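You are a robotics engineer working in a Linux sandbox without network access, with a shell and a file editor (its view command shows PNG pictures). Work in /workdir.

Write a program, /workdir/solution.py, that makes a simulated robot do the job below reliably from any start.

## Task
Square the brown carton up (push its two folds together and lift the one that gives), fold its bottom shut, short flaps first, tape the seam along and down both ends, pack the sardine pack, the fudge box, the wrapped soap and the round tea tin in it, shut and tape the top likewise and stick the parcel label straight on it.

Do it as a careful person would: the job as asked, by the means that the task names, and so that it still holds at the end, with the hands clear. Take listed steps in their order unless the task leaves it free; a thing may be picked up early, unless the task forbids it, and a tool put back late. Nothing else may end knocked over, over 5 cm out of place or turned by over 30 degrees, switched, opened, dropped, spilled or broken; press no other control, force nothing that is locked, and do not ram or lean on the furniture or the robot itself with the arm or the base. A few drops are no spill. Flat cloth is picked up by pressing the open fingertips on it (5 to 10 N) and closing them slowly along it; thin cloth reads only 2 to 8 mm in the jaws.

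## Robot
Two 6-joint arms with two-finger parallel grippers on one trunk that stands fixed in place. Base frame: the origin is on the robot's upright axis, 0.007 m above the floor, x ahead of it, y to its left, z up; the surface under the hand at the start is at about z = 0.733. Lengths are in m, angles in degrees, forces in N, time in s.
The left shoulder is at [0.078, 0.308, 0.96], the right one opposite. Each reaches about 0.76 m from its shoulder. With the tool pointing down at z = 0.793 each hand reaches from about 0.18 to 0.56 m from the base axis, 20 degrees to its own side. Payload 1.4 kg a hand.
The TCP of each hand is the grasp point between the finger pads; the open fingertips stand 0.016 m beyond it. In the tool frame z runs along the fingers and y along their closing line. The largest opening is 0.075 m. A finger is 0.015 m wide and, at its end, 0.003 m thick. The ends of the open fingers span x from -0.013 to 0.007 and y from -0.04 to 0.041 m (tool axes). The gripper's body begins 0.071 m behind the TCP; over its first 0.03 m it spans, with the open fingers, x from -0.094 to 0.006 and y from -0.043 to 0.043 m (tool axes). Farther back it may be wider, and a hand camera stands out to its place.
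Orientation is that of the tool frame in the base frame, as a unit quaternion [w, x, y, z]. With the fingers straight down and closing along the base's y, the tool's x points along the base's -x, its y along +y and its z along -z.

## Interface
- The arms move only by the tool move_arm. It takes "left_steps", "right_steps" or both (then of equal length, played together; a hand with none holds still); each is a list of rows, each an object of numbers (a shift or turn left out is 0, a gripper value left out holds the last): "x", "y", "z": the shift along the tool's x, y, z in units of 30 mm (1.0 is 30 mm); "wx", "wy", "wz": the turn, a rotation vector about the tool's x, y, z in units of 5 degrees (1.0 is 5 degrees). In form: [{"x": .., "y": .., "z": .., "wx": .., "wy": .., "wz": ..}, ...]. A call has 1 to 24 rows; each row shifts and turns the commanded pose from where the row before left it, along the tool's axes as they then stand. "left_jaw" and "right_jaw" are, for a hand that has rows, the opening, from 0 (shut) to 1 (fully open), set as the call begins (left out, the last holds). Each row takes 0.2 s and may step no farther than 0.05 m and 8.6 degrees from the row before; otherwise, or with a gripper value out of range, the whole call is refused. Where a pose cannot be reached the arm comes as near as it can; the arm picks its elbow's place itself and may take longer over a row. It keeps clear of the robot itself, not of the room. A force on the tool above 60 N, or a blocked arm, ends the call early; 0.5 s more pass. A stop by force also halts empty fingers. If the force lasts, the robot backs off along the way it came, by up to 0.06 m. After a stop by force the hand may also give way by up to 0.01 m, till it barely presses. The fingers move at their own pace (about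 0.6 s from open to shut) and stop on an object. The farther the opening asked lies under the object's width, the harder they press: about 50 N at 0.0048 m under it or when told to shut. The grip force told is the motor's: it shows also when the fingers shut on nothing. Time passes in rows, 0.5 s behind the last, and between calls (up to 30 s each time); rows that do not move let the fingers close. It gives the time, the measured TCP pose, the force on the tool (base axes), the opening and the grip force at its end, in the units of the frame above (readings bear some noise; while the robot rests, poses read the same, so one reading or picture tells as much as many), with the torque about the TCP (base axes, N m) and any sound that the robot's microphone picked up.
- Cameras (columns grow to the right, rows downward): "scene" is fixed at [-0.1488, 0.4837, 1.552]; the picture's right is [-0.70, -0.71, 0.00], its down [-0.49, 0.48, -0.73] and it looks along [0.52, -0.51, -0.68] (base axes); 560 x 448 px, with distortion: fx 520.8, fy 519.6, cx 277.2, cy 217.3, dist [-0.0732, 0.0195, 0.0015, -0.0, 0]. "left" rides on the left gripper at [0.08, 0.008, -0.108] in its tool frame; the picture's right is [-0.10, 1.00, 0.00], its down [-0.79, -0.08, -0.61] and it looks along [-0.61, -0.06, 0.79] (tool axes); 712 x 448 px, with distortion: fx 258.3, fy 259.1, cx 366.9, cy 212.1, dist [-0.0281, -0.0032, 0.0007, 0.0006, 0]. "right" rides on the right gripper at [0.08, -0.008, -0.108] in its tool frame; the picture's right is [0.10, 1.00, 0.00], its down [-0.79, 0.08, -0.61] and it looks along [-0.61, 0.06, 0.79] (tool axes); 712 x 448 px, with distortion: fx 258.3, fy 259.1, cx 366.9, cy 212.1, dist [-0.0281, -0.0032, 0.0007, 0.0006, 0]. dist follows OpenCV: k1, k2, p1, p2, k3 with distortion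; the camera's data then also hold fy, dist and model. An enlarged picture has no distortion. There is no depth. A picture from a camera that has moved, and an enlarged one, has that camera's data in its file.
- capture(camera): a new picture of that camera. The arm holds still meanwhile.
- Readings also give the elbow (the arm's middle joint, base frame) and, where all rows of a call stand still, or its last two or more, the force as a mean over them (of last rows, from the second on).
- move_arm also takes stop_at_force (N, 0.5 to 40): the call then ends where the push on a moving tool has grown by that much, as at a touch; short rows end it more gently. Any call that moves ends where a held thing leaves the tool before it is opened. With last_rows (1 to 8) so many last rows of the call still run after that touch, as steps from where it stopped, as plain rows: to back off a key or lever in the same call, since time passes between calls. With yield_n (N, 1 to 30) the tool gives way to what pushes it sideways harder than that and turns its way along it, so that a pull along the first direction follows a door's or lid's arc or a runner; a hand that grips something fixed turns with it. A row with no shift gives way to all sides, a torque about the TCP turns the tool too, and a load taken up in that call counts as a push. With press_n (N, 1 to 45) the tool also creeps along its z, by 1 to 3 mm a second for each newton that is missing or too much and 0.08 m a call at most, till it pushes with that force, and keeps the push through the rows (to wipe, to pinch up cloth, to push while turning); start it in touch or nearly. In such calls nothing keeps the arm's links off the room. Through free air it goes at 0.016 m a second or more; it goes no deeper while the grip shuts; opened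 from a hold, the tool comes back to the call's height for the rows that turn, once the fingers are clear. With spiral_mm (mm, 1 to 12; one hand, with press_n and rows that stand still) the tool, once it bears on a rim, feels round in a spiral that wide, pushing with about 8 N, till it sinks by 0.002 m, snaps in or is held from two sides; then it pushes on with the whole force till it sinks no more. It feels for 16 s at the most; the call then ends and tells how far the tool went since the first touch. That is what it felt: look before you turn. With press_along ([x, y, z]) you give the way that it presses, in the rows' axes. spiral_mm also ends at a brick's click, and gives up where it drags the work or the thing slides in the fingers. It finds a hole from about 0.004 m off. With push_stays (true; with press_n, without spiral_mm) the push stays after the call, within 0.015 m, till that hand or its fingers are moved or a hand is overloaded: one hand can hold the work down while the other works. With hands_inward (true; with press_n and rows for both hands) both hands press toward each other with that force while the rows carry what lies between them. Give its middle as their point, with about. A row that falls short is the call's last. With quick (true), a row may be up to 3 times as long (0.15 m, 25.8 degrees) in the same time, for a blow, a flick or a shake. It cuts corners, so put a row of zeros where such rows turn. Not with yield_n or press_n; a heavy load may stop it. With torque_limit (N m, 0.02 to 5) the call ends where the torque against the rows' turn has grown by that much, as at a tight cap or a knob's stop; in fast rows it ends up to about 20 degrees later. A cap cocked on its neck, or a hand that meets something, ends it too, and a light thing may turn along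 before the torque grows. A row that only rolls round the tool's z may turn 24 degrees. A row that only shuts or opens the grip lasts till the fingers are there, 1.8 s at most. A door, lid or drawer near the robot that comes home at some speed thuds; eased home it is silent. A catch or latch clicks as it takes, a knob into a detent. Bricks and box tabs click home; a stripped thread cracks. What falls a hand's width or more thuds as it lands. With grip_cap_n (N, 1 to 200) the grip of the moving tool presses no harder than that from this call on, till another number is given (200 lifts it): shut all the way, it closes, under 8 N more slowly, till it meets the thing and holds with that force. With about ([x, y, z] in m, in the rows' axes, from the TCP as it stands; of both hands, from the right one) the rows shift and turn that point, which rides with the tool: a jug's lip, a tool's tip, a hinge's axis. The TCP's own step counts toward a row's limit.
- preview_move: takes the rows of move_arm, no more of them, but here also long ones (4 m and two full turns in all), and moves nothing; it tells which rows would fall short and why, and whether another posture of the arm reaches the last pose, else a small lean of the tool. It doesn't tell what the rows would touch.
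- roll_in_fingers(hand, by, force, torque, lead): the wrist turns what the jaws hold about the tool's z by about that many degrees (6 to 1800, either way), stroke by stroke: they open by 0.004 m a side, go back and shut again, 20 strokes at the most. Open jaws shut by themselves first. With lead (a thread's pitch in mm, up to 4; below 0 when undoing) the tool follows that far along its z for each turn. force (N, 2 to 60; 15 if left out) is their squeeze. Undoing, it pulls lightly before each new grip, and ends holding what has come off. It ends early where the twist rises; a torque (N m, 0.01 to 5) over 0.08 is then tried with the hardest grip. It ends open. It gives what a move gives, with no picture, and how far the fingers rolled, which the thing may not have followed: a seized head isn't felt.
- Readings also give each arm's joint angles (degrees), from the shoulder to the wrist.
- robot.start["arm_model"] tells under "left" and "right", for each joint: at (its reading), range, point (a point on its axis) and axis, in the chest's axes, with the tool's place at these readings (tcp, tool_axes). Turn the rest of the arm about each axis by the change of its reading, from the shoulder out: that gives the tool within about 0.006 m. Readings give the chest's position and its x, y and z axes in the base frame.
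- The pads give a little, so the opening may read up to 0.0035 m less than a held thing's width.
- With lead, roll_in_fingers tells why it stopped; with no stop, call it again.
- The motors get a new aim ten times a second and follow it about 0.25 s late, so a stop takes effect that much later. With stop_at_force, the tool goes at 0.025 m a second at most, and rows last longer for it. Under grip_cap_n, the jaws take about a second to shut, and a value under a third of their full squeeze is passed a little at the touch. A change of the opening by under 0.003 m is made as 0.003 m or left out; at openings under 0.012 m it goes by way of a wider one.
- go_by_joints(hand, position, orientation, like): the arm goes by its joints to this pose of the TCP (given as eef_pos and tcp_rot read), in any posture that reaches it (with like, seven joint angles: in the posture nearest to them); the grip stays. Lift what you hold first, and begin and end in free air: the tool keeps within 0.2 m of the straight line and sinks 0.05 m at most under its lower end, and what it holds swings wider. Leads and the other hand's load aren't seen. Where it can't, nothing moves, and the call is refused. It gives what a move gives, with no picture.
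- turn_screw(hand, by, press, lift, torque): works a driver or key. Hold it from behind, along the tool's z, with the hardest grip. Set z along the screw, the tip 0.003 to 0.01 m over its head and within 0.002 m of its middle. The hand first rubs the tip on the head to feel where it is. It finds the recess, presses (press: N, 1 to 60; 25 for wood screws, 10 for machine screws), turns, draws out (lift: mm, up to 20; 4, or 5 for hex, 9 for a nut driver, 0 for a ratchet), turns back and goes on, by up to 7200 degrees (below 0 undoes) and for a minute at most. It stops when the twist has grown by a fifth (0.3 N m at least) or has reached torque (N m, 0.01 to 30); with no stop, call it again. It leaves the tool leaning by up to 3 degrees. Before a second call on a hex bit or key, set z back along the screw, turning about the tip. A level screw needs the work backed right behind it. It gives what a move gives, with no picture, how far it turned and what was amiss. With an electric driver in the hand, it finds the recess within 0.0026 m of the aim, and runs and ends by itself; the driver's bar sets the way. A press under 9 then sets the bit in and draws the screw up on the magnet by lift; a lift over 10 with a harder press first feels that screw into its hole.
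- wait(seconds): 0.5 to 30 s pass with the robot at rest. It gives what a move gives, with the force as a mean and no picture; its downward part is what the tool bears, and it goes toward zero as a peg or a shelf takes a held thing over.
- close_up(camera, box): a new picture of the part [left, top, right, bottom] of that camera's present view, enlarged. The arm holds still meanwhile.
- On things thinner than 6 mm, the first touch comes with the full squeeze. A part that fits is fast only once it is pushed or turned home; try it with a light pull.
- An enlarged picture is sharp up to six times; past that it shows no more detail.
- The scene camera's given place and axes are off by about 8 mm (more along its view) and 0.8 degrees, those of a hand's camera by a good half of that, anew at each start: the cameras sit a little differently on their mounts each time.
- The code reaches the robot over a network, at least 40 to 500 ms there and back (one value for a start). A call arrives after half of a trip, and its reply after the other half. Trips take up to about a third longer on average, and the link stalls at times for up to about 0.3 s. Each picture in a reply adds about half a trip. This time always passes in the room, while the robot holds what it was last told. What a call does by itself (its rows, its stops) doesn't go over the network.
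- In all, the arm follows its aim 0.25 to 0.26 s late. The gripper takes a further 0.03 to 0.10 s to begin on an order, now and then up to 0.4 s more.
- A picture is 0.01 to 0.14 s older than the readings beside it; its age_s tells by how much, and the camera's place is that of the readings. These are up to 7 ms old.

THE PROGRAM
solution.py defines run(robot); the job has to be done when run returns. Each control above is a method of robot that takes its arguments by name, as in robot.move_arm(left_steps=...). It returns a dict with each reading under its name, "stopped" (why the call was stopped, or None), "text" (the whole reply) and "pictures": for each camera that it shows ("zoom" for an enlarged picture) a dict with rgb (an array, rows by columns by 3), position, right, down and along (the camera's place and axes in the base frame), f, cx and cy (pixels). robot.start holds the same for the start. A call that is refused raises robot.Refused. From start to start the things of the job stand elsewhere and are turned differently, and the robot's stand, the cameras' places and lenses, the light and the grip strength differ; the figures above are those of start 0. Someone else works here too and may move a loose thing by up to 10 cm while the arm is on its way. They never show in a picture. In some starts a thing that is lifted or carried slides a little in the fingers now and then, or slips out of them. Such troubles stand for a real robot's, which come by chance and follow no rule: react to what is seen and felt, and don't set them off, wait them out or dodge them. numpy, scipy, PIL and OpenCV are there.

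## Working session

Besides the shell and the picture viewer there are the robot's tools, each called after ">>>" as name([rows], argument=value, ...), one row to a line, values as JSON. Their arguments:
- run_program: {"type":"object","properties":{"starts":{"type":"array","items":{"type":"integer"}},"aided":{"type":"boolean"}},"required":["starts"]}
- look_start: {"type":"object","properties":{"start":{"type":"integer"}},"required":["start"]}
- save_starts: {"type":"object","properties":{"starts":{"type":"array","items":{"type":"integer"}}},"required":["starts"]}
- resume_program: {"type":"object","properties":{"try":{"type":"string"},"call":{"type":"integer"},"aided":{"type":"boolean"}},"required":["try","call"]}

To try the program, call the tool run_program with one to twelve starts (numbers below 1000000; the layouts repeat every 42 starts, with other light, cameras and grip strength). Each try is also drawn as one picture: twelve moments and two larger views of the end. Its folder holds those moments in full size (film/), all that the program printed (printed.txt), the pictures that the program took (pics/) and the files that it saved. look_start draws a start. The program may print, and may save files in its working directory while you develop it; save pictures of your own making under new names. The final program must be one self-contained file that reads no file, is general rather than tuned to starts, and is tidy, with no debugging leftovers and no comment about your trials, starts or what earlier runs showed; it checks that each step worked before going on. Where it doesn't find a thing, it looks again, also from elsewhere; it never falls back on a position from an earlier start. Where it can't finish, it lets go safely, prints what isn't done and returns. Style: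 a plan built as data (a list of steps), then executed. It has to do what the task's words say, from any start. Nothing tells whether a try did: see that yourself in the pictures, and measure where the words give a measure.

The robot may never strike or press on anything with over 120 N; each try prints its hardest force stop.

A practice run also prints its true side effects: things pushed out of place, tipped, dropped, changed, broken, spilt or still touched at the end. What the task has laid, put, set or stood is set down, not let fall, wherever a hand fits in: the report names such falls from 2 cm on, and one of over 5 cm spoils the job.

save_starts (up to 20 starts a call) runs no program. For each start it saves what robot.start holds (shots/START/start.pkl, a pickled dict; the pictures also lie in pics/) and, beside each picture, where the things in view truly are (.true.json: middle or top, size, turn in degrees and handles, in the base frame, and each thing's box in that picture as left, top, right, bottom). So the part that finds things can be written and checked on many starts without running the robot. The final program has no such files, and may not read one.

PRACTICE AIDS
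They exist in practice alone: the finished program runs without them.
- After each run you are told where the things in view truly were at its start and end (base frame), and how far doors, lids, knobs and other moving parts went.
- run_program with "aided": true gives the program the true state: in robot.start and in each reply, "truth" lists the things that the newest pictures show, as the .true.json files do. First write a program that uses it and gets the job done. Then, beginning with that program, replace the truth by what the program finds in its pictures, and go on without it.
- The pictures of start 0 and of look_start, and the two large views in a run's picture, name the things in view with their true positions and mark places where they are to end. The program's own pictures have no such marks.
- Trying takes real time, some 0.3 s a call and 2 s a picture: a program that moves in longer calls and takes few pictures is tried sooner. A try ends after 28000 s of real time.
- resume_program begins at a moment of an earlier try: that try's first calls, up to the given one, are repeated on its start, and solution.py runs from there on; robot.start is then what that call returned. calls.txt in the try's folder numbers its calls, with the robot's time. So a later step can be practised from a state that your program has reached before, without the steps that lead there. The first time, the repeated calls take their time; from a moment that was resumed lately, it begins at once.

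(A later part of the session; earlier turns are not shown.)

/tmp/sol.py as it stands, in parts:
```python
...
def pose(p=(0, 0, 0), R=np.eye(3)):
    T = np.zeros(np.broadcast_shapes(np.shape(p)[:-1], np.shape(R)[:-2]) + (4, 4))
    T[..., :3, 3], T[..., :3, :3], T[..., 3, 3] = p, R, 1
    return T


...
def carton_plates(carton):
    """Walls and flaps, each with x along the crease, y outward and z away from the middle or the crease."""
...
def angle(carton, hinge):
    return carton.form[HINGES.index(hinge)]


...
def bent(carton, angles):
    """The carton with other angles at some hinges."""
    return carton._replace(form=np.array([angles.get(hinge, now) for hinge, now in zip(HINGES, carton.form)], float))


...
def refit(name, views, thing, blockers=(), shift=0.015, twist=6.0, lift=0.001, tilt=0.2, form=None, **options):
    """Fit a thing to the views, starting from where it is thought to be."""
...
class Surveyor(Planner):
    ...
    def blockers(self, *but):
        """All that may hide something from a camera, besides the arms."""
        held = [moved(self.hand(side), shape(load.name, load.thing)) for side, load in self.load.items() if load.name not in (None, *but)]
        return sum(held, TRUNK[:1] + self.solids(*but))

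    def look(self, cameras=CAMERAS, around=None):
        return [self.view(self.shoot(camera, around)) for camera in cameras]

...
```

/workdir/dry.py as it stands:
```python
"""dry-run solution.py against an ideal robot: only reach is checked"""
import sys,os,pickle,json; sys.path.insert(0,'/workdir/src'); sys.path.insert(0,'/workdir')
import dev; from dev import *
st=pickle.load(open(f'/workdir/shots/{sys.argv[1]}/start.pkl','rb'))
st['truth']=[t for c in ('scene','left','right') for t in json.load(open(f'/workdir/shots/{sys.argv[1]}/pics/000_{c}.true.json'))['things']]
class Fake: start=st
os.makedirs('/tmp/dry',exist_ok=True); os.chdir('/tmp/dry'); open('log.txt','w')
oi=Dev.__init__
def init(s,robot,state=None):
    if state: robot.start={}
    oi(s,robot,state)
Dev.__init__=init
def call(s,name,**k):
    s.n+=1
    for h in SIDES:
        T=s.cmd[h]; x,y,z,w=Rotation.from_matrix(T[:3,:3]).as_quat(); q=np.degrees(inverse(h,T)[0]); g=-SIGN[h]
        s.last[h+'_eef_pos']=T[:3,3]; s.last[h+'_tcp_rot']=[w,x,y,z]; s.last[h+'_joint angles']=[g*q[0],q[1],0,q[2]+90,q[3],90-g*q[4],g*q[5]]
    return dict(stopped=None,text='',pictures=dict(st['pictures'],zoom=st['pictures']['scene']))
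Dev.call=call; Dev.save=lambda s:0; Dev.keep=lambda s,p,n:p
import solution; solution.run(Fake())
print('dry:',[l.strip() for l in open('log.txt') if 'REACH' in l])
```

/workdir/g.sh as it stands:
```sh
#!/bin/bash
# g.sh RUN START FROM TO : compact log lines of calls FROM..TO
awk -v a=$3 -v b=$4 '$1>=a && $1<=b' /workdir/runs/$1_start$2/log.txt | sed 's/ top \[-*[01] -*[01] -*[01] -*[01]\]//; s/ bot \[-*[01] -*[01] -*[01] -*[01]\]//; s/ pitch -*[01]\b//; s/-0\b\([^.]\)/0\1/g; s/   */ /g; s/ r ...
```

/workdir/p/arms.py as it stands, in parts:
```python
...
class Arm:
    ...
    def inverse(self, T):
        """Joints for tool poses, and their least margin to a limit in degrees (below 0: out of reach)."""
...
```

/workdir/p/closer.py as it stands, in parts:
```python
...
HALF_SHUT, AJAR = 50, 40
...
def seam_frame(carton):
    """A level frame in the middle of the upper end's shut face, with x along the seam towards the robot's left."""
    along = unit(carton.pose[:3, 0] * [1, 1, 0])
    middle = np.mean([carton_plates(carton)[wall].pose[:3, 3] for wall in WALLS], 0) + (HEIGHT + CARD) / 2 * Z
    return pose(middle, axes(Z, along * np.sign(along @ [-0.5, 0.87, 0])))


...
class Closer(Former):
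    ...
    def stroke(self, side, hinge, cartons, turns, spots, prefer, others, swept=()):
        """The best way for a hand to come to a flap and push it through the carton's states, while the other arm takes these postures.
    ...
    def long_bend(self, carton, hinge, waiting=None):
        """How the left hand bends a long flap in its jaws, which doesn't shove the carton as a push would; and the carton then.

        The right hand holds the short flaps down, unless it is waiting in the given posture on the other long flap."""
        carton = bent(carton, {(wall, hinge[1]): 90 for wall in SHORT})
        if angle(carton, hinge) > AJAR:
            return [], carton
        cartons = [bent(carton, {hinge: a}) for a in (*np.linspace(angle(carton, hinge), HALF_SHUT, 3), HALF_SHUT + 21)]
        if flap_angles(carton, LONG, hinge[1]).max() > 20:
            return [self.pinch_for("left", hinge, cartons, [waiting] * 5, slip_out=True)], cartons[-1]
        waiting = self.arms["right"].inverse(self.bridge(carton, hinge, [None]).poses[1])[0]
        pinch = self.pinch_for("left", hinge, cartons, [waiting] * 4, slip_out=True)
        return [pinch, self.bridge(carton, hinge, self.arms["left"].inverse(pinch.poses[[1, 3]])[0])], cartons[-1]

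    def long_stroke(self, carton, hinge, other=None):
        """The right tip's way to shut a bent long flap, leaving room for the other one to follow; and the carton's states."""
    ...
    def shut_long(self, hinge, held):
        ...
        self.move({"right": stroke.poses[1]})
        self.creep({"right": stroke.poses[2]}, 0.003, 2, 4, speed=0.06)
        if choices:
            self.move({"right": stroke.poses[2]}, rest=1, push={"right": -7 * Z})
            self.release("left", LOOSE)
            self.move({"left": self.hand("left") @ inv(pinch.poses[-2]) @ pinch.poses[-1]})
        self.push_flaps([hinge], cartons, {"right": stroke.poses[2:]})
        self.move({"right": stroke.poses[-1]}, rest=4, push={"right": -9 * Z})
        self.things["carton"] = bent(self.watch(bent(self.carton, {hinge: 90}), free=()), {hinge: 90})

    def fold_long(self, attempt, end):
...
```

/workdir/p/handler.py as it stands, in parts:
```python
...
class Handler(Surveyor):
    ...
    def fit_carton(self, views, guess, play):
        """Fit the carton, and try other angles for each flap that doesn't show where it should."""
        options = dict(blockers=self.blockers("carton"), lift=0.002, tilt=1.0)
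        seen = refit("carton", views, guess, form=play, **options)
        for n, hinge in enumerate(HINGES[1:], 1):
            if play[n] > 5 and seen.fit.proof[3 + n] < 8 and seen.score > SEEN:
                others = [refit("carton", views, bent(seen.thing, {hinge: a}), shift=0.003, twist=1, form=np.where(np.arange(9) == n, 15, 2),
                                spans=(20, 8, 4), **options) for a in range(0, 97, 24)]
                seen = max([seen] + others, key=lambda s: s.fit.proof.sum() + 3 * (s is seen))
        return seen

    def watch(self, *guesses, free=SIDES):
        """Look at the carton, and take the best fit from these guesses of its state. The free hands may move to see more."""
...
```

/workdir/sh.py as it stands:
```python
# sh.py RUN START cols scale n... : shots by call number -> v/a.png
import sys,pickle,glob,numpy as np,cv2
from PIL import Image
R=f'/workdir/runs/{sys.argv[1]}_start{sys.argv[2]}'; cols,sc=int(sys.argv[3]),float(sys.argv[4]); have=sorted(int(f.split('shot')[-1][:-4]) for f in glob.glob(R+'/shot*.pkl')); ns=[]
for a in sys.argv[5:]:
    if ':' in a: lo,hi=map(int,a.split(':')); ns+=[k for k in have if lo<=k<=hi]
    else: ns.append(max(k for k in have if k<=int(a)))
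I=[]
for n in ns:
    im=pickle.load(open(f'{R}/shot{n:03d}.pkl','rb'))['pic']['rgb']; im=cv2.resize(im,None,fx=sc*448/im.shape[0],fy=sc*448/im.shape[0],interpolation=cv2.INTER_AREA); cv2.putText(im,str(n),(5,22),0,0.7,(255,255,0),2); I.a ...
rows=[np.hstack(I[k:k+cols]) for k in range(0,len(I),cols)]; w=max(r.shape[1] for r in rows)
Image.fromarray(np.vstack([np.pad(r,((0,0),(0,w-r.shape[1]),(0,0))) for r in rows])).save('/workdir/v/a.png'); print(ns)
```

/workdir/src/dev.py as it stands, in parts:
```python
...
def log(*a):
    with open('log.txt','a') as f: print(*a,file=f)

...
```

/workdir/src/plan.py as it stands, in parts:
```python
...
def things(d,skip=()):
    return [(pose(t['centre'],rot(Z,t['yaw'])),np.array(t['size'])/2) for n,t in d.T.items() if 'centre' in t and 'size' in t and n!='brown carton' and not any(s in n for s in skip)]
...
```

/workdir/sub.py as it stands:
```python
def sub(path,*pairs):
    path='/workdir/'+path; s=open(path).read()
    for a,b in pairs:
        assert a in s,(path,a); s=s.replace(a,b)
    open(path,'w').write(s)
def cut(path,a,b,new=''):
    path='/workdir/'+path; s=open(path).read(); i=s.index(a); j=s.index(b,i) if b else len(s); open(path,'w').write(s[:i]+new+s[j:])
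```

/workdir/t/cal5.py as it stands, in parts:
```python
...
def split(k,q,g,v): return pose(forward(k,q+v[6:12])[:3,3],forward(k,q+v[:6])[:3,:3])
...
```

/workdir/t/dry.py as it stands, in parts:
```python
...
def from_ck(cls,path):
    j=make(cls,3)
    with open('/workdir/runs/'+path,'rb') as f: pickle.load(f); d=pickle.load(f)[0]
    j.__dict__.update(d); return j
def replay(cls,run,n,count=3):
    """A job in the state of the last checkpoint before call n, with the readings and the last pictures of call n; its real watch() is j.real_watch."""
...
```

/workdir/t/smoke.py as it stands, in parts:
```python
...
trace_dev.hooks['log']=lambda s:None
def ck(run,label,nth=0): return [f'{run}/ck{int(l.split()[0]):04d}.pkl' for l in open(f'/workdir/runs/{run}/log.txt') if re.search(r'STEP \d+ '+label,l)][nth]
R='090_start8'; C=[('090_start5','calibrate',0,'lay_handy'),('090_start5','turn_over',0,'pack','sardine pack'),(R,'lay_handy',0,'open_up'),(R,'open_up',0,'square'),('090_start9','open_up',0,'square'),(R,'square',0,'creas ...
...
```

```bash
cd /workdir; python3 sh.py 096 18 3 0.9 410:413 523:526; sed -n 175,215p p/sight.py; grep -n "def refit" -A22 p/models.py
```

```text
[410, 411, 412, 523, 524, 525, 526]
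            eye = view.eye @ nudge(view.doubt @ z[part])
            points, owner, way, inner = outline(view, eye, solids, list(blockers), spacing)
            if len(points):
                pixels, J = view.project(points, eye), np.zeros((len(points), len(z)))
                local = np.c_[np.einsum("nij,nj->ni", back[owner], points - shapes[0, owner, :, 3]), np.ones(len(points))]
                J[:, :size] = 100 * ((view.project(np.einsum("pnij,nj->pni", shapes[1:, owner], local), eye) - pixels) * way).sum(2).T
                J[:, part] = np.transpose([100 * ((view.project(points, eye @ nudge(0.01 * v)) - pixels) * way).sum(1) for v in view.doubt.T])
                colours = np.array([s.colour or "" for s in solids])[owner]
                grain = np.hypot(0.7, 0.001 * view.focal[0] / apply(inv(eye), points)[:, 2])
                rows.append((J, *edges_near(view, pixels, way, inner, colours, int(span * max(1, np.median(grain)))), grain, inner, owner))
        if not rows:
            return Fit(guess, spread, 0.0, 0, [view.eye for view in views], [np.zeros((6, 6))] * len(views), np.zeros(len(solids)))
        J, place, weight, grain, inner, owner = (np.concatenate(column) for column in zip(*rows))
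        J, place = J / grain[:, None], place / grain[:, None]
        tries = 1 if span < 10 else 16
        steps = chance.normal(size=(tries, len(z))) * np.minimum(1, 0.3 * span / (np.abs(J).max(0) + 1e-9))
        steps[:2] = 0
        widest = span * np.resize([0.4, 0.15], tries)[:, None]
        for level in np.linspace(1, 0, 4 + span // 3):
            width = 1.2 * np.maximum(widest / 1.2, 1) ** level
            miss = place - (steps @ J.T)[..., None]
            belief = weight * np.exp(-0.5 * (miss / width[..., None]) ** 2)
            total = belief.sum(2) + 1e-9
            trust = 0.25 * total / (total + 0.15) / width ** 2
            H = (J.T * trust[:, None]) @ J + np.eye(len(z))
            pull = (trust * (belief * miss).sum(2) / total) @ J - z - steps
            steps = steps + np.linalg.solve(H, pull[..., None])[..., 0]
        hit = (weight * np.exp(-0.5 * ((place - (steps @ J.T)[..., None]) / 2) ** 2)).max(2)
        best = np.argmax(hit.sum(1) - ((z + steps) ** 2).sum(1))
        z = z + steps[best]
    grasp = [np.linalg.inv(v.doubt).T @ (H[best, p, p] - np.eye(6)) @ np.linalg.inv(v.doubt) for v, p in zip(views, own)]
    return Fit(guess + spread * z[:size], spread * np.sqrt(np.diag(np.linalg.inv(H[best]))[:size]),
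               hit[best].sum() / (1 - 0.6 * inner).sum(), len(J), [v.eye @ nudge(v.doubt @ z[p]) for v, p in zip(views, own)], grasp,
               np.bincount(owner, hit[best] - 0.35 * (1 - 0.6 * inner), len(solids)))


def likely_places(views, solids, area, yaws, count):
    """The shifts and turns on the table that best cover the solids' colours; area is (x0, x1, y0, y1)."""
    cell, chance = 0.01, np.random.default_rng(0)
    solids = [solid for solid in solids if solid.colour]
    sizes = np.array([np.prod(np.sort(solid.half)[1:]) ** 0.5 for solid in solids])
85:def refit(name, views, thing, blockers=(), shift=0.015, twist=6.0, lift=0.001, tilt=0.2, form=None, **options):
86-    """Fit a thing to the views, starting from where it is thought to be."""
87-    def placed(v):
88-        return Thing(pose(thing.pose[:3, 3] + v[:3], expm(np.radians(v[3:6])) @ thing.pose[:3, :3]), v[6:])
89-
90-    form = np.full(len(thing.form), 0.05) if form is None else form
91-    spacing = {"carton": 0.012, "leaflet": 0.025}.get(name, 0.006)
92-    result = fit(views, lambda v: shape(name, placed(v)), np.r_[np.zeros(6), thing.form],
93-                 np.r_[shift, shift, lift, tilt, tilt, twist, form], blockers, spacing, **options)
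94-    found = placed(result.values)
95-    score = result.match * min(1, result.count / 30) * min(1, coverage(views, result.eyes, shape(name, found), blockers) / 0.7)
96-    return Sighting(found, score, result.spread, result)
97-
98-
99-def search(name, views, ways, area, blockers=(), **options):
100-    """The best sighting of a thing anywhere in the area."""
101-    yaws = np.arange(0, 180, 15) if name in GOODS else np.arange(-50, 51, 10) if name == "feeder" else np.arange(0, 360, 10)
102-    found = []
103-    for rank, way in enumerate(ways):
104-        for place in likely_places(views, shape(name, way), area, yaws, 2 if rank else 4):
105-            seen = refit(name, views, way._replace(pose=place @ way.pose), blockers, **{"twist": 10, **options})
106-            found.append((seen.score - 0.08 * (rank > 0), seen))
107-    return max(found, key=lambda f: f[0])[1]
```

View /workdir/v/a.png

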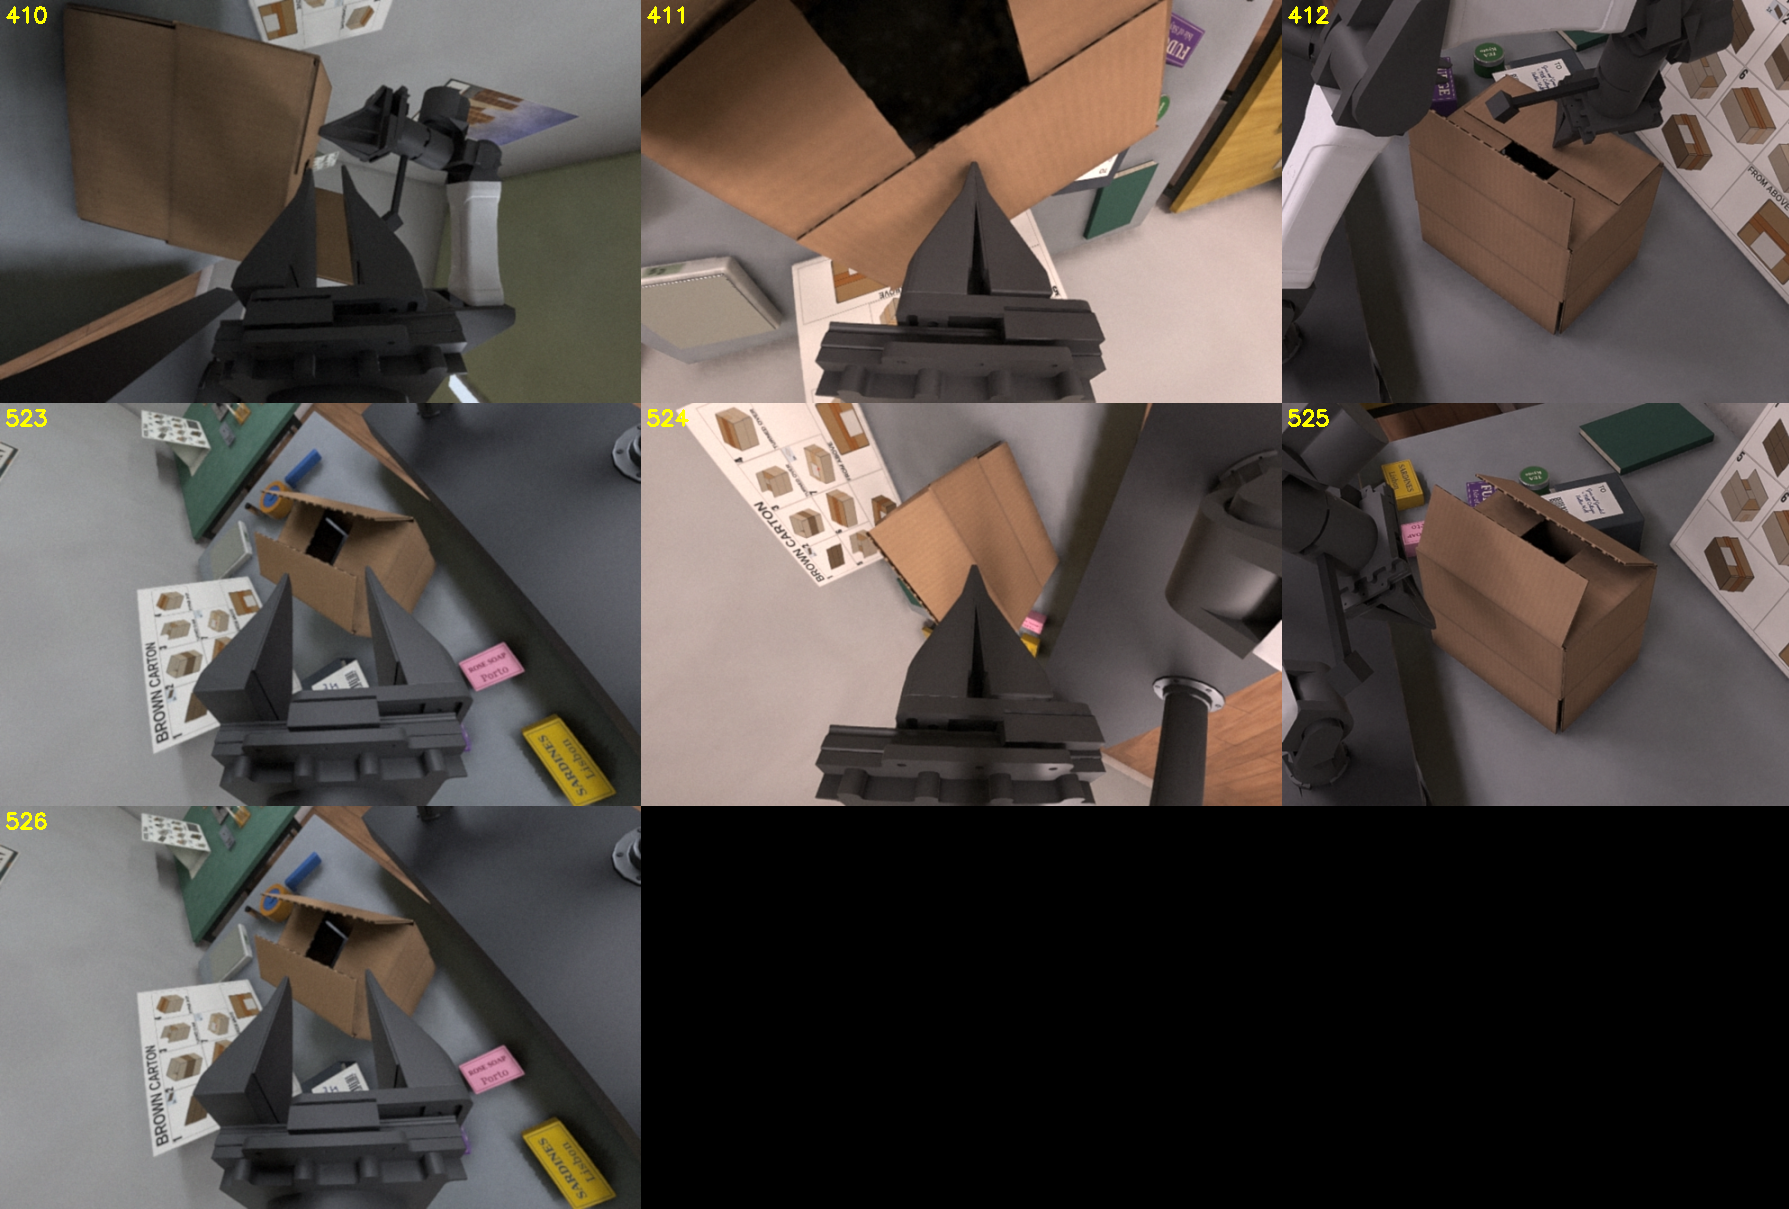

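```bash
cd /workdir/t; cat > flap1.py <<'E'
from dry import *
from job import *
for n,g in ((412,-2),(525,73),(466,None)):
    j=replay(Job,'096_start18',n); views=j.look(); true=j.true
    hinge=('front','bottom') if g is not None else ('back','bottom'); k=HINGES.index(hinge)
    print(n,'true',true.form.round(),k)
    options = dict(blockers=j.blockers("carton"), lift=0.002, tilt=1.0)
    for a in list(range(0,97,12)):
        s=refit("carton", views, bent(true, {hinge: a}), shift=0.003, twist=1, form=np.where(np.arange(9) == k, 15, 2), spans=(20, 8, 4), **options)
        print('  from',a,'->',round(angle(s.thing,hinge)),'own',s.fit.proof[3+k].round(1),'sum',s.fit.proof.sum().round(1),'score',round(s.score,2),s.fit.count, s.fit.proof.round())
E
python3 flap1.py; cd ..; grep -h " see " runs/09[3-6]_*/log.txt | grep -oE "\[[-0-9 ]+\]$" | python3 -c "
import sys,numpy as np
n=0;bad=0
for l in sys.stdin:
    v=[int(x) for x in l.strip('[]\n').split()]
    if len(v)==9:
        n+=1
        if max(map(abs,v))>12: bad+=1
print(n,bad)"; grep -h " see " runs/09[3-6]_*/log.txt | wc -l
```

```text
412 true [88.  1.  1. -0.  0. 90. 90. 90. -2.] 8
  from 0 -> -1 own 7.5 sum 101.1 score 0.77 289 [ 4.  5.  9.  6. 11. -2. 11. 15.  3. 24.  6.  7.]
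  from 12 -> -1 own 7.5 sum 101.6 score 0.77 289 [ 4.  5.  9.  6. 11. -2. 11. 15.  4. 25.  6.  8.]
  from 24 -> 15 own 1.5 sum 96.6 score 0.75 283 [ 4.  5.  9.  6. 11. -2. 11. 15.  3. 27.  5.  2.]
  from 36 -> 48 own -0.9 sum 84.7 score 0.75 262 [ 4.  5.  7.  6. 11.  1. 11. 15.  3. 22.  1. -1.]
  from 48 -> 45 own -0.6 sum 84.6 score 0.75 258 [ 4.  5.  7.  6. 11.  1. 11. 15.  3. 21.  1. -1.]
  from 60 -> 53 own -1.3 sum 83.8 score 0.74 264 [ 3.  5.  7.  7. 11.  1. 12. 15.  3. 21.  1. -1.]
  from 72 -> 88 own 14.4 sum 110.3 score 0.84 284 [ 4.  5.  9.  6. 11.  1. 11. 15.  2. 28.  2. 14.]
  from 84 -> 88 own 12.6 sum 109.0 score 0.85 272 [ 4.  5.  9.  6. 11.  1. 11. 15.  2. 29.  2. 13.]
  from 96 -> 88 own 14.3 sum 109.6 score 0.84 284 [ 4.  5.  9.  6. 11.  1. 11. 15.  2. 28.  2. 14.]
525 true [89.  1. -0.  0. -0. 87. 53. 88. 28.] 8
  from 0 -> 27 own 31.4 sum 159.0 score 0.75 513 [ 4.  8. 13.  5.  6.  0. 15. 24.  4. 42.  6. 31.]
  from 12 -> 27 own 39.1 sum 170.9 score 0.78 516 [ 4.  7. 13.  5.  7.  0. 16. 26.  5. 42.  7. 39.]
  from 24 -> 27 own 39.5 sum 170.8 score 0.78 517 [ 4.  8. 13.  5.  7.  0. 16. 26.  5. 42.  7. 39.]
  from 36 -> 27 own 39.8 sum 171.7 score 0.78 518 [ 4.  8. 13.  5.  7.  0. 16. 26.  5. 41.  7. 40.]
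  from 48 -> 27 own 39.8 sum 171.1 score 0.78 516 [ 4.  8. 13.  5.  7.  0. 16. 26.  5. 41.  7. 40.]
  from 60 -> 71 own 10.1 sum 145.0 score 0.72 500 [ 4.  8. 13. 13.  7.  0. 16. 26.  3. 42.  4. 10.]
  from 72 -> 73 own 9.7 sum 144.2 score 0.72 499 [ 4.  8. 13. 13.  7.  0. 16. 26.  3. 42.  3. 10.]
  from 84 -> 74 own 9.4 sum 143.9 score 0.72 498 [ 4.  8. 13. 13.  7.  0. 16. 26.  3. 42.  4.  9.]
  from 96 -> 74 own 9.8 sum 145.1 score 0.72 499 [ 4.  8. 13. 13.  7.  0. 16. 26.  3. 42.  3. 10.]
466 true [88.  1. -0. -0.  1. 86. 53. 89. -1.] 6
  from 0 -> 4 own 2.7 sum 89.9 score 0.74 327 [ 2.  4.  3.  7.  0.  0.  9. 12.  8.  3. 18. 23.]
  from 12 -> 5 own 2.1 sum 89.4 score 0.73 329 [ 2.  4.  3.  7.  0.  0.  9. 12.  8.  2. 18. 24.]
  from 24 -> 35 own 5.4 sum 94.7 score 0.71 349 [ 3.  4.  3.  8. -0.  2. 10. 12.  8.  5. 17. 24.]
  from 36 -> 53 own 30.1 sum 123.2 score 0.8 351 [ 4.  4.  3.  8. -0.  2. 10. 12. 10. 30. 17. 25.]
  from 48 -> 53 own 30.4 sum 123.6 score 0.8 351 [ 4.  4.  3.  8. -0.  1. 10. 12. 10. 30. 17. 25.]
  from 60 -> 53 own 30.5 sum 123.5 score 0.8 352 [ 4.  4.  3.  8. -0.  2. 10. 12. 10. 30. 17. 25.]
  from 72 -> 67 own 0.4 sum 89.5 score 0.67 368 [ 3.  4.  3.  8. -0.  2. 10. 12.  7.  0. 14. 25.]
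  from 84 -> 92 own 3.7 sum 87.0 score 0.68 343 [ 2. 10.  4.  8. -1. -0. 10. 12.  4.  4. 10. 25.]
  from 96 -> 97 own 3.5 sum 91.0 score 0.69 360 [ 2. 10.  4.  8. -1. -0.  9. 12.  4.  4. 15. 24.]
0 0
0
```

```bash
cd /workdir/t; grep -m3 "carton" ../runs/096_start1/log.txt | cut -c1-200; cat > flap2.py <<'E'
from dry import *
from job import *
import re
out=[]
for s in map(int,sys.argv[2:]):
    run=f'096_start{s}'; step=0; ns=[]
    for l in open(f'/workdir/runs/{run}/log.txt'):
        m=re.match(r'\d+ STEP (\d+)',l)
        if m: step=int(m[1])
        if re.match(r'\d+\s+seen carton',l) and step in (4,5,6,7,8,16,17,18,19,20): ns.append((int(l.split()[0]),step))
    for n,step in ns[s%3::3]:
        try: j=replay(Job,run,n)
        except Exception as e: continue
        views=j.look(); true=j.true; end='bottom' if step<10 else 'top'
        options = dict(blockers=j.blockers("carton"), lift=0.002, tilt=1.0)
        for wall in WALLS:
            hinge=(wall,end); k=HINGES.index(hinge); r=[]
            for a in [angle(true,hinge)]+list(range(0,97,24)):
                f=refit("carton", views, bent(true, {hinge: a}), shift=0.003, twist=1, form=np.where(np.arange(9) == k, 15, 2), spans=(20, 8, 4), **options)
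                r.append((angle(f.thing,hinge),f.fit.proof[3+k],f.fit.proof.sum()))
            out.append((s,n,step,wall,angle(true,hinge),np.array(r)))
pickle.dump(out,open(sys.argv[1],'wb'))
E
export OPENBLAS_NUM_THREADS=1; (timeout 560 python3 flap2.py /tmp/f1.pkl 0 1 2 3 10 &  timeout 560 python3 flap2.py /tmp/f2.pkl 11 13 15 17 18; wait); ls -la /tmp/f?.pkl
```

```text
6   seen carton 0.78/0.78 356 [407 -277 90] yaw 64 roll 90 pitch 0 c 2 top [-0 0 -0 0] bot [-0 -0 -0 -0] ERR [2 3 -1] 0.7 [0 -0 0 -0 0 -0 -0 -0 -0]
107   seen carton 0.80/0.80 431 [403 -279 89] yaw 64 roll 90 pitch 0 c 3 top [-0 -0 -0 1] bot [-2 1 0 1] ERR [-1 0 -1] 0.3 [1 -0 -0 -0 1 -2 1 0 1]
113   seen carton 0.80/0.80 428 [403 -279 89] yaw 64 roll 90 pitch 0 c 3 top [-0 0 -0 1] bot [-2 0 0 1] ERR [-1 0 -1] 0.4 [1 -0 0 -0 1 -2 0 0 1]
-rw-r--r-- 1 agent agent 65567 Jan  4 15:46 /tmp/f1.pkl
-rw-r--r-- 1 agent agent 68868 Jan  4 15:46 /tmp/f2.pkl
```

```bash
cd /workdir/t; cat > flap3.py <<'E'
import pickle,numpy as np
D=pickle.load(open('/tmp/f1.pkl','rb'))+pickle.load(open('/tmp/f2.pkl','rb'))
print(len(D))
rows=[]
for s,n,step,wall,t,r in D:
    good=r[np.abs(r[:,0]-t)<10]; bad=r[np.abs(r[:,0]-t)>15]
    if len(good) and len(bad):
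        b=bad[bad[:,2].argmax()]; rows.append((r[0,2]-b[2],r[0,1],bad[:,1].max(),wall in('front','back')))
        if r[0,2]-b[2]<-1: print(s,n,step,wall,round(t),'true',r[0].round(),'false',b.round())
R=np.array(rows)
for lg in (0,1):
    Q=R[R[:,3]==lg]; print('long' if lg else 'short',len(Q))
    for k,nm in enumerate(('true-false','own true','own false')): print('  ',nm,np.percentile(Q[:,k],[0,1,5,25,50,75,95,99,100]).round())
E
python3 flap3.py; cd ..; grep -H "seen carton" runs/09[5-6]_*/log.txt | python3 -c "
import sys,re
n=0
for l in sys.stdin:
    v=re.findall(r'\[([-0-9 ]+)\]\s*$',l)
    if not v: continue
    v=[int(x) for x in v[0].split()]
    if len(v)==9:
        n+=1
        if max(map(abs,v))>14 and 'start18' not in l: print(l[5:32].replace('/log.txt',''),re.findall(r'[\d.]+/[\d.]+ \d+',l)[0],v)
print(n)" | tail -40
```

```text
648
0 508 8 left 90 true [90.  0. 20.] false [23.  3. 23.]
0 508 8 back 90 true [86. -3. 14.] false [45. -4. 15.]
0 508 8 front 90 true [84. -4. 13.] false [27. -1. 18.]
1 331 5 left 84 true [ 82.  17. 200.] false [ 27.  14. 203.]
2 760 8 left 90 true [82.  3. 38.] false [-2. -1. 39.]
2 1375 20 left 90 true [87.  2. 25.] false [ 4. -3. 27.]
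3 520 8 right 90 true [90.  0. 37.] false [-5.  1. 42.]
3 1135 20 right 90 true [90.  0. 49.] false [-6.  9. 69.]
10 1029 16 back 0 true [  1.  13. 159.] false [ 52.   6. 160.]
11 550 8 front 90 true [87.  1. 55.] false [45.  1. 58.]
17 545 8 right 90 true [90. -0. 59.] false [33.  1. 63.]
17 545 8 front 90 true [88.  1. 52.] false [45.  4. 57.]
17 1160 20 back 90 true [90.  1. 51.] false [51.  4. 56.]
17 1160 20 right 90 true [90. -1. 54.] false [38.  0. 56.]
short 324
   true-false [-19.  -3.   0.   8.  15.  23.  33.  40.  41.]
   own true [-1. -1.  0.  3.  7. 19. 28. 32. 33.]
   own false [-11.  -9.  -6.  -2.   1.   5.  12.  17.  21.]
long 324
   true-false [-6. -3.  2. 15. 25. 37. 53. 64. 72.]
   own true [-4.  0.  5. 16. 25. 33. 44. 49. 61.]
   own false [-17.  -6.  -3.  -0.   3.   8.  17.  26.  28.]
095_start3:567   se 0.80/0.80 335 [0, 0, 6, 1, 0, -34, -1, -4, -1]
095_start3:959   se 0.76/0.76 368 [0, 2, 0, 1, 0, 0, -16, 0, -2]
095_start3:969   se 0.73/0.73 193 [1, 2, 0, 1, 0, 0, -16, 0, 0]
095_start3:1024   s 0.73/0.73 313 [1, 1, 0, 0, 0, 0, -16, 0, -1]
095_start3:1034   s 0.74/0.74 201 [1, 1, 0, 1, 0, 0, -15, 0, -1]
095_start4:365   se 0.88/0.88 242 [0, 1, -1, 0, 1, -3, -1, -4, -21]
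095_start4:1016   s 0.80/0.80 277 [0, -1, 0, -16, 1, 0, 1, 0, 0]
096_start1:1000   s 0.65/0.65 268 [1, 5, 39, 0, -2, 0, 1, 0, 0]
096_start1:1008   s 0.69/0.69 482 [0, 6, 38, -2, 0, 0, 1, 0, 0]
096_start1:1014   s 0.70/0.70 472 [0, 6, 38, -3, 1, 0, 1, 0, 0]
096_start1:1034   s 0.75/0.75 353 [0, 5, 36, -4, 0, 0, 1, 0, 0]
096_start10:317   s 0.92/0.92 125 [0, 0, -1, 1, 1, 0, 115, 1, 4]
096_start10:467   s 0.71/0.71 389 [0, 0, 1, 0, 0, 1, -40, 0, 0]
096_start10:1184    0.83/0.83 464 [0, 17, 0, 1, 0, -1, 0, 0, 0]
096_start10:1190    0.84/0.84 462 [0, 19, -1, 0, 0, -1, 0, 0, 0]
096_start10:1196    0.81/0.81 236 [0, 19, 1, 0, 0, -1, 0, 0, 0]
096_start10:1215    0.79/0.79 491 [0, 23, 1, -2, 0, -1, 0, 0, 0]
096_start10:1254    0.79/0.79 251 [0, 15, 2, -3, -2, -1, 0, 0, 0]
096_start11:1088    0.83/0.83 243 [-1, 6, -26, -5, -1, 0, 0, 0, 0]
096_start13:1080    0.70/0.70 276 [1, 8, 34, -1, -1, 0, 0, 0, 0]
096_start13:1088    0.72/0.72 457 [0, -1, 39, -1, 1, 0, 0, 0, 0]
096_start13:1094    0.72/0.72 441 [0, -1, 39, -2, 1, 0, 0, 0, 0]
096_start13:1100    0.73/0.73 350 [0, 0, 40, 0, 1, 0, 0, 0, 0]
096_start13:1118    0.72/0.72 439 [0, -2, 39, -4, 0, 0, 0, 0, 0]
096_start13:1158    0.79/0.79 313 [0, -2, 39, -5, 0, 0, 0, 0, 0]
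096_start15:194   s 0.72/0.72 228 [0, 0, 0, 0, -1, -1, 22, 1, 0]
096_start15:202   s 0.77/0.77 182 [0, 1, 0, 0, 0, 1, 26, 1, 2]
096_start15:361   s 0.77/0.77 282 [0, 2, 4, 0, 0, -1, -29, 0, 0]
096_start15:1050    0.81/0.81 208 [0, -3, -32, 0, 0, 0, 0, 0, 0]
096_start17:215   s 0.75/0.75 219 [1, 0, 2, 1, 0, 0, 53, -2, -3]
096_start17:402   s 0.82/0.82 243 [0, 0, 7, 0, 1, 4, 26, 0, -2]
096_start17:410   s 0.80/0.80 520 [1, 0, 4, 1, 2, -1, 25, 0, -1]
096_start17:416   s 0.81/0.81 522 [1, 0, 3, 1, 2, -2, 25, 0, -1]
096_start17:424   s 0.73/0.73 273 [0, 0, 0, 0, 1, 6, 39, -1, -1]
096_start17:1011    0.81/0.81 243 [0, 10, -23, 0, -2, 0, 0, 0, 0]
096_start2:1232   s 0.77/0.77 241 [0, 8, 0, 1, -34, 0, 0, 0, 0]
096_start3:1039   s 0.72/0.72 286 [0, 4, -1, 5, -37, 0, 0, 0, 0]
096_start3:1054   s 0.78/0.78 279 [0, 0, -1, -20, 0, 0, 0, 0, 1]
096_start3:1135   s 0.86/0.86 224 [0, 0, -1, -95, -2, 0, 0, 0, 1]
1690
```

```bash
cd /workdir; cat > t/flaperr.py <<'E'
import sys,re,glob
for run in sys.argv[1:]:
    n=b=0; where={}
    for f in sorted(glob.glob(f'/workdir/runs/{run}_*/log.txt')):
        for l in open(f):
            v=re.findall(r'\[([-0-9 ]+)\]\s*$',l) if 'seen carton' in l else 0
            if v and len(v:=[int(x) for x in v[0].split()])==9:
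                n+=1
                if max(map(abs,v))>14: b+=1; where.setdefault(f.split('start')[1][:-8],[]).append(int(l.split()[0]))
    print(run,n,b,where)
E
python3 t/flaperr.py 092 095 096; W=200 ./g.sh 096 1 985 1036 | cut -c1-170; python3 sh.py 096 1 3 0.9 998:1000 1006:1008
```

```text
092 556 31 {'1': [394], '10': [278, 501, 536], '11': [178, 182, 339], '12': [394, 400], '3': [472, 619, 716], '5': [368, 589, 595, 601, 619, 639, 650, 1208], '6': [383, 389, 397, 1091, 1097, 1104, 1122, 1163, 1174], '9': [364, 1041]}
095 844 46 {'1': [225, 387, 957], '10': [501], '11': [181, 185, 189, 348, 572, 1337, 1703], '13': [978, 1218], '14': [331, 359, 367, 388, 427, 443, 449, 468, 479, 1056, 1082, 1088, 1094, 1112, 1160, 1166, 1187, 1198], '16': [246, 401], '17': [380], '19': [403, 409, 416, 1034], '3': [545, 567, 959, 969, 1024, 1034], '4': [365, 1016]}
096 846 48 {'1': [1000, 1008, 1014, 1034], '10': [317, 467, 1184, 1190, 1196, 1215, 1254], '11': [1088], '13': [1080, 1088, 1094, 1100, 1118, 1158], '15': [194, 202, 361, 1050], '17': [215, 402, 410, 416, 424, 1011], '18': [412, 466, 479, 498, 501, 504, 519, 525, 531, 537, 629, 781, 795, 801, 934, 1086], '2': [1232], '3': [1039, 1054, 1135]}
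985 push 1 6.5 (([12 -2 7] [1 -2 -4]))
987 push 2 4.92 (([6 0 -3] [1 0 -6]))
989 push 2 5.58 (([6 1 -4] [2 0 -7]))
991 push 2 6.31 (([6 0 -3] [3 0 -7]))
993 push 2 6.94 (([5 0 -3] [4 1 -8]))
995 push 2 7.59 (([5 0 -3] [4 1 -10]))
996 (91) TRUE [395 -194 53] yaw 124 c 90 top [90 53 90 90]
1000 see 0.65/0.65 268 [397 -195 51] yaw 124 c 91 top [95 92 90 89] bot [90 91 90 90] ERR [2 -1 -3] 0.2 [1 5 39 0 -2 0 1 0 0]
1008 see 0.69/0.69 482 [397 -191 51] yaw 124 c 90 top [93 91 85 53] bot [90 91 90 90] ERR [1 3 -2] -0.2 [0 6 38 -2 0 0 1 0 0]
1008 STEP 19 fold_long | sim 1786 wall 2074 cpu 129
1014 see 0.70/0.70 472 [397 -191 52] yaw 124 c 90 top [93 91 85 54] bot [90 91 90 90] ERR [1 3 -2] -0.2 [0 6 38 -3 1 0 1 0 0]
1014 shift -0.0412 0 -0.0412
1014 STEP 20 set_for_taping | sim 1786 wall 2082 cpu 131
1017 pick tape gun ((r 0.1))
1023 seen tape gun 0.76/0.76 296 [435 -670 28] 12 ERR [3 1 -3] 0.3 []
1027 gripped tape gun 22 22 52.9
1028 lifted 22 52.8
1031 held tape gun 0.603 255 [0 0 1] [0 -1 1] (ERR [4 -2 -1] roller [5 0 -5])
1034 see 0.75/0.75 353 [396 -192 52] yaw 124 c 90 top [93 89 84 52] bot [90 91 90 90] ERR [0 2 -2] -0.4 [0 5 36 -4 0 0 1 0 0]
1034 tape ((r 0) (l 0.1) (l 2.4))
[998, 999, 1000, 1006, 1007, 1008]
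```

View /workdir/v/a.png

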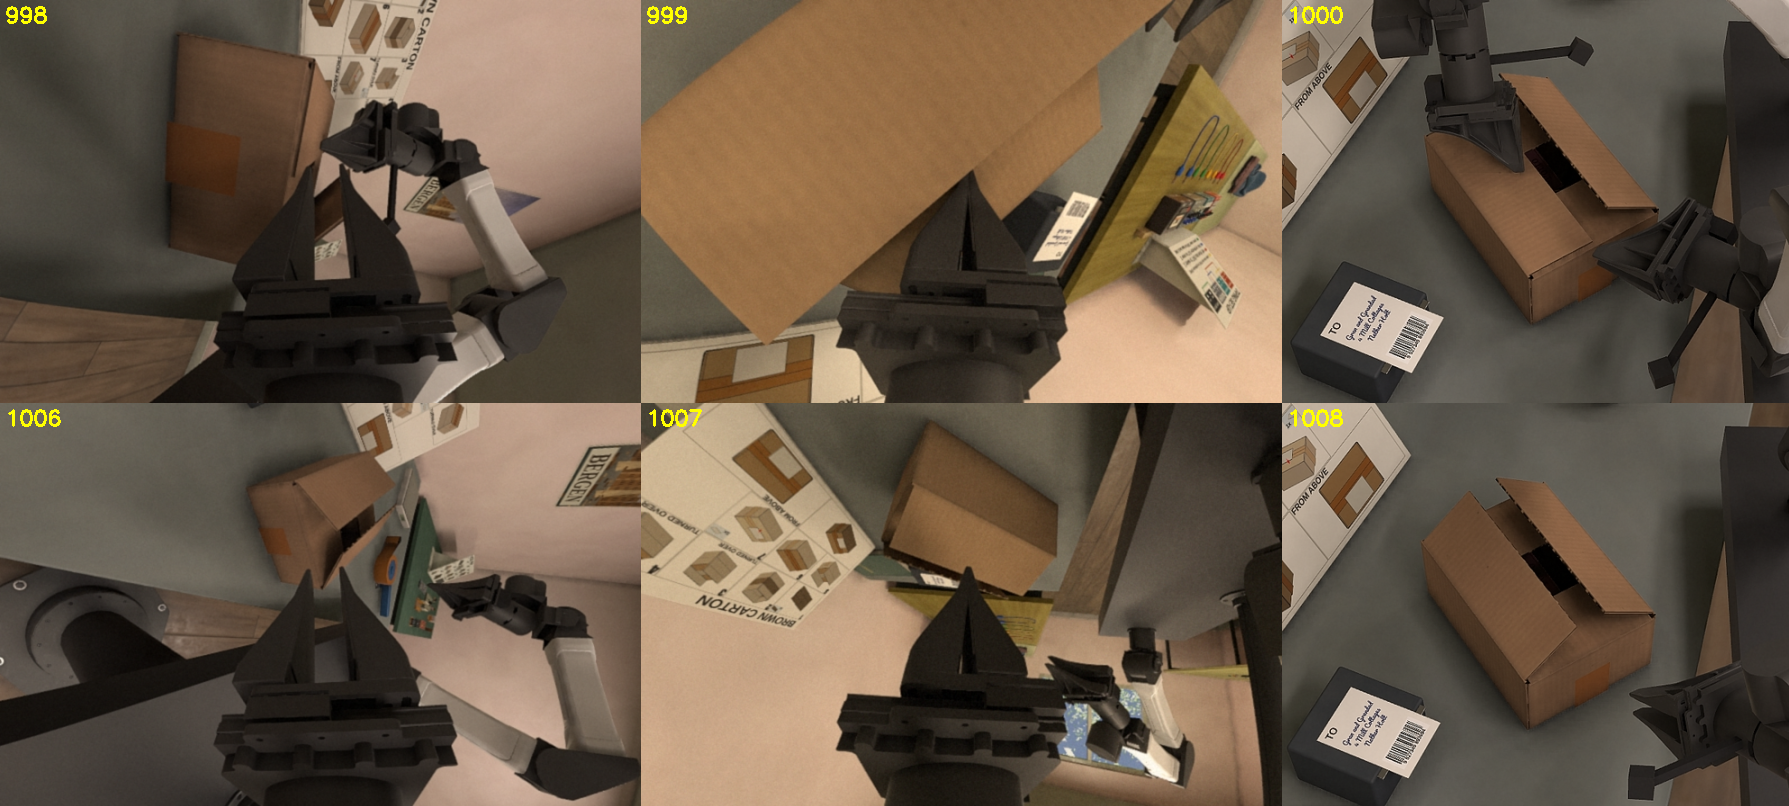

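```bash
cd /workdir; cat > e1.py <<'E'
from sub import *
sub('p/handler.py',('seen.fit.proof[3 + n] < 8','seen.fit.proof[3 + n] < 28'),('s.fit.proof.sum() + 3 * (s is seen)','s.fit.proof.sum() + 7 * (s is seen)'),
("for each flap that doesn't show where it should","for each flap that doesn't show clearly where it should"))
sub('p/closer.py',('if angle(carton, hinge) > AJAR:','if angle(carton, hinge) > HALF_SHUT + 15:'),
('''        self.things["carton"] = bent(self.watch(bent(self.carton, {hinge: 90}), free=()), {hinge: 90})
''','''        self.things["carton"] = cartons[-1]._replace(pose=self.watch(cartons[-1], free=()).pose)
'''))
E
PYTHONPATH=. python3 e1.py; cd t; cat > long3.py <<'E'
from dry import *
from job import *
for s in (1,18,11):
  run=f'096_start{s}'
  for k,end in ((6,'bottom'),(18,'top')):
    ns=[int(l.split()[0]) for l in open(f'/workdir/runs/{run}/log.txt') if f'STEP {k} ' in l]
    if not ns: continue
    j=from_ck(Job,f'{run}/ck{ns[0]:04d}.pkl'); carton=j.carton
    S=seam_frame(carton)
    walls=sorted(LONG,key=lambda w:carton_plates(carton)[w].pose[:3,1]@S[:3,1])
    for ws in (walls,walls[::-1]):
      for a,b in ((53,0),(53,30),(35,0)):
        c=bent(carton,{(ws[0],end):a,(ws[1],end):b}); waiting=None; cs=[]
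        for w in ws:
            choices,c=j.long_bend(c,(w,end),waiting)
            stroke,(*_,c)=j.long_stroke(c,(w,end)); waiting=j.arms['right'].inverse(stroke.poses[-1])[0]
            cs+=[round(float(x.cost),1) for x in choices+[stroke]]
            if w==ws[0]: y=WHYS[choices[0].cost][5]
        print(run,end,'far' if ws==walls else 'near',a,b,cs,y,flush=True)
E
python3 long3.py
```

```text
096_start1 bottom far 53 0 [5.8, 0.6, 1.2, 0.2] [1.1 0.3 0.2 0.1 0.6 0. ]
096_start1 bottom far 53 30 [14.4, 0.5, 1.2, 0.2] [1.9 1.7 1.7 1.7 1.7 1.8]
096_start1 bottom far 35 0 [2.6, 0.6, 1.2, 0.2] [0.  0.  0.  0.1 0.6 0. ]
096_start1 bottom near 53 0 [2.1, 0.1, 1.7, 0.3] [0.4 0.1 0.  0.  0.3 0. ]
096_start1 bottom near 53 30 [14.9, 0.1, 1.7, 0.3] [1.9 1.3 1.2 1.2 1.7 0.6]
096_start1 bottom near 35 0 [1.7, 0.1, 1.7, 0.3] [0.  0.  0.  0.  0.3 0. ]
096_start1 top far 53 0 [6.4, 0.4, 1.5, 0.1] [1.1 0.9 0.8 0.7 1.  0. ]
096_start1 top far 53 30 [12.4, 0.2, 1.4, 0.1] [1.4 1.6 1.6 1.6 1.7 1.1]
096_start1 top far 35 0 [5.5, 0.4, 1.5, 0.1] [0.  0.  0.  0.7 1.  0. ]
096_start1 top near 53 0 [4.6, 0.3, 1.5, 0.2] [0.8 0.3 0.1 0.  0.5 0. ]
096_start1 top near 53 30 [14.7, 0.3, 1.5, 0.2] [1.8 1.3 1.2 1.2 1.7 0.7]
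096_start1 top near 35 0 [2.8, 0.3, 1.5, 0.2] [0.  0.  0.  0.  0.5 0. ]
096_start18 bottom far 53 0 [6.0, 0.7, 1.2, 0.2] [1.1 0.3 0.2 0.1 0.6 0. ]
096_start18 bottom far 53 30 [13.5, 0.9, 1.2, 0.2] [1.4 1.8 1.7 1.7 1.7 1.2]
096_start18 bottom far 35 0 [2.7, 0.7, 1.2, 0.2] [0.  0.  0.  0.1 0.6 0. ]
096_start18 bottom near 53 0 [2.0, 0.2, 1.7, 0.2] [0.4 0.1 0.  0.  0.3 0. ]
096_start18 bottom near 53 30 [15.4, 0.2, 1.7, 0.2] [1.9 1.5 1.5 1.5 1.7 1.6]
096_start18 bottom near 35 0 [1.7, 0.2, 1.7, 0.2] [0.  0.  0.  0.  0.3 0. ]
096_start11 bottom far 53 0 [5.4, 0.8, 1.2, 0.1] [1.  0.3 0.2 0.1 0.6 0. ]
096_start11 bottom far 53 30 [13.2, 1.0, 1.2, 0.1] [1.4 1.8 1.7 1.7 1.7 1.2]
096_start11 bottom far 35 0 [2.6, 0.8, 1.2, 0.1] [0.  0.  0.  0.1 0.6 0. ]
096_start11 bottom near 53 0 [2.3, 0.1, 1.6, 0.1] [0.5 0.2 0.  0.  0.4 0. ]
096_start11 bottom near 53 30 [15.5, 0.1, 1.6, 0.1] [1.9 1.5 1.5 1.5 1.7 1.6]
096_start11 bottom near 35 0 [1.8, 0.1, 1.6, 0.1] [0.  0.  0.  0.  0.4 0. ]
096_start11 top far 53 0 [6.4, 0.4, 1.4, 0.2] [1.1 0.9 0.8 0.7 1.  0.1]
096_start11 top far 53 30 [12.3, 0.4, 1.4, 0.2] [1.4 1.6 1.6 1.6 1.7 1.1]
096_start11 top far 35 0 [5.6, 0.4, 1.4, 0.2] [0.  0.  0.  0.7 1.  0.1]
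096_start11 top near 53 0 [4.3, 0.1, 1.5, 0.1] [0.8 0.3 0.  0.  0.5 0. ]
096_start11 top near 53 30 [15.7, 0.1, 1.6, 0.1] [1.9 1.5 1.5 1.5 1.6 1.6]
096_start11 top near 35 0 [2.5, 0.1, 1.5, 0.1] [0.  0.  0.  0.  0.5 0. ]
```

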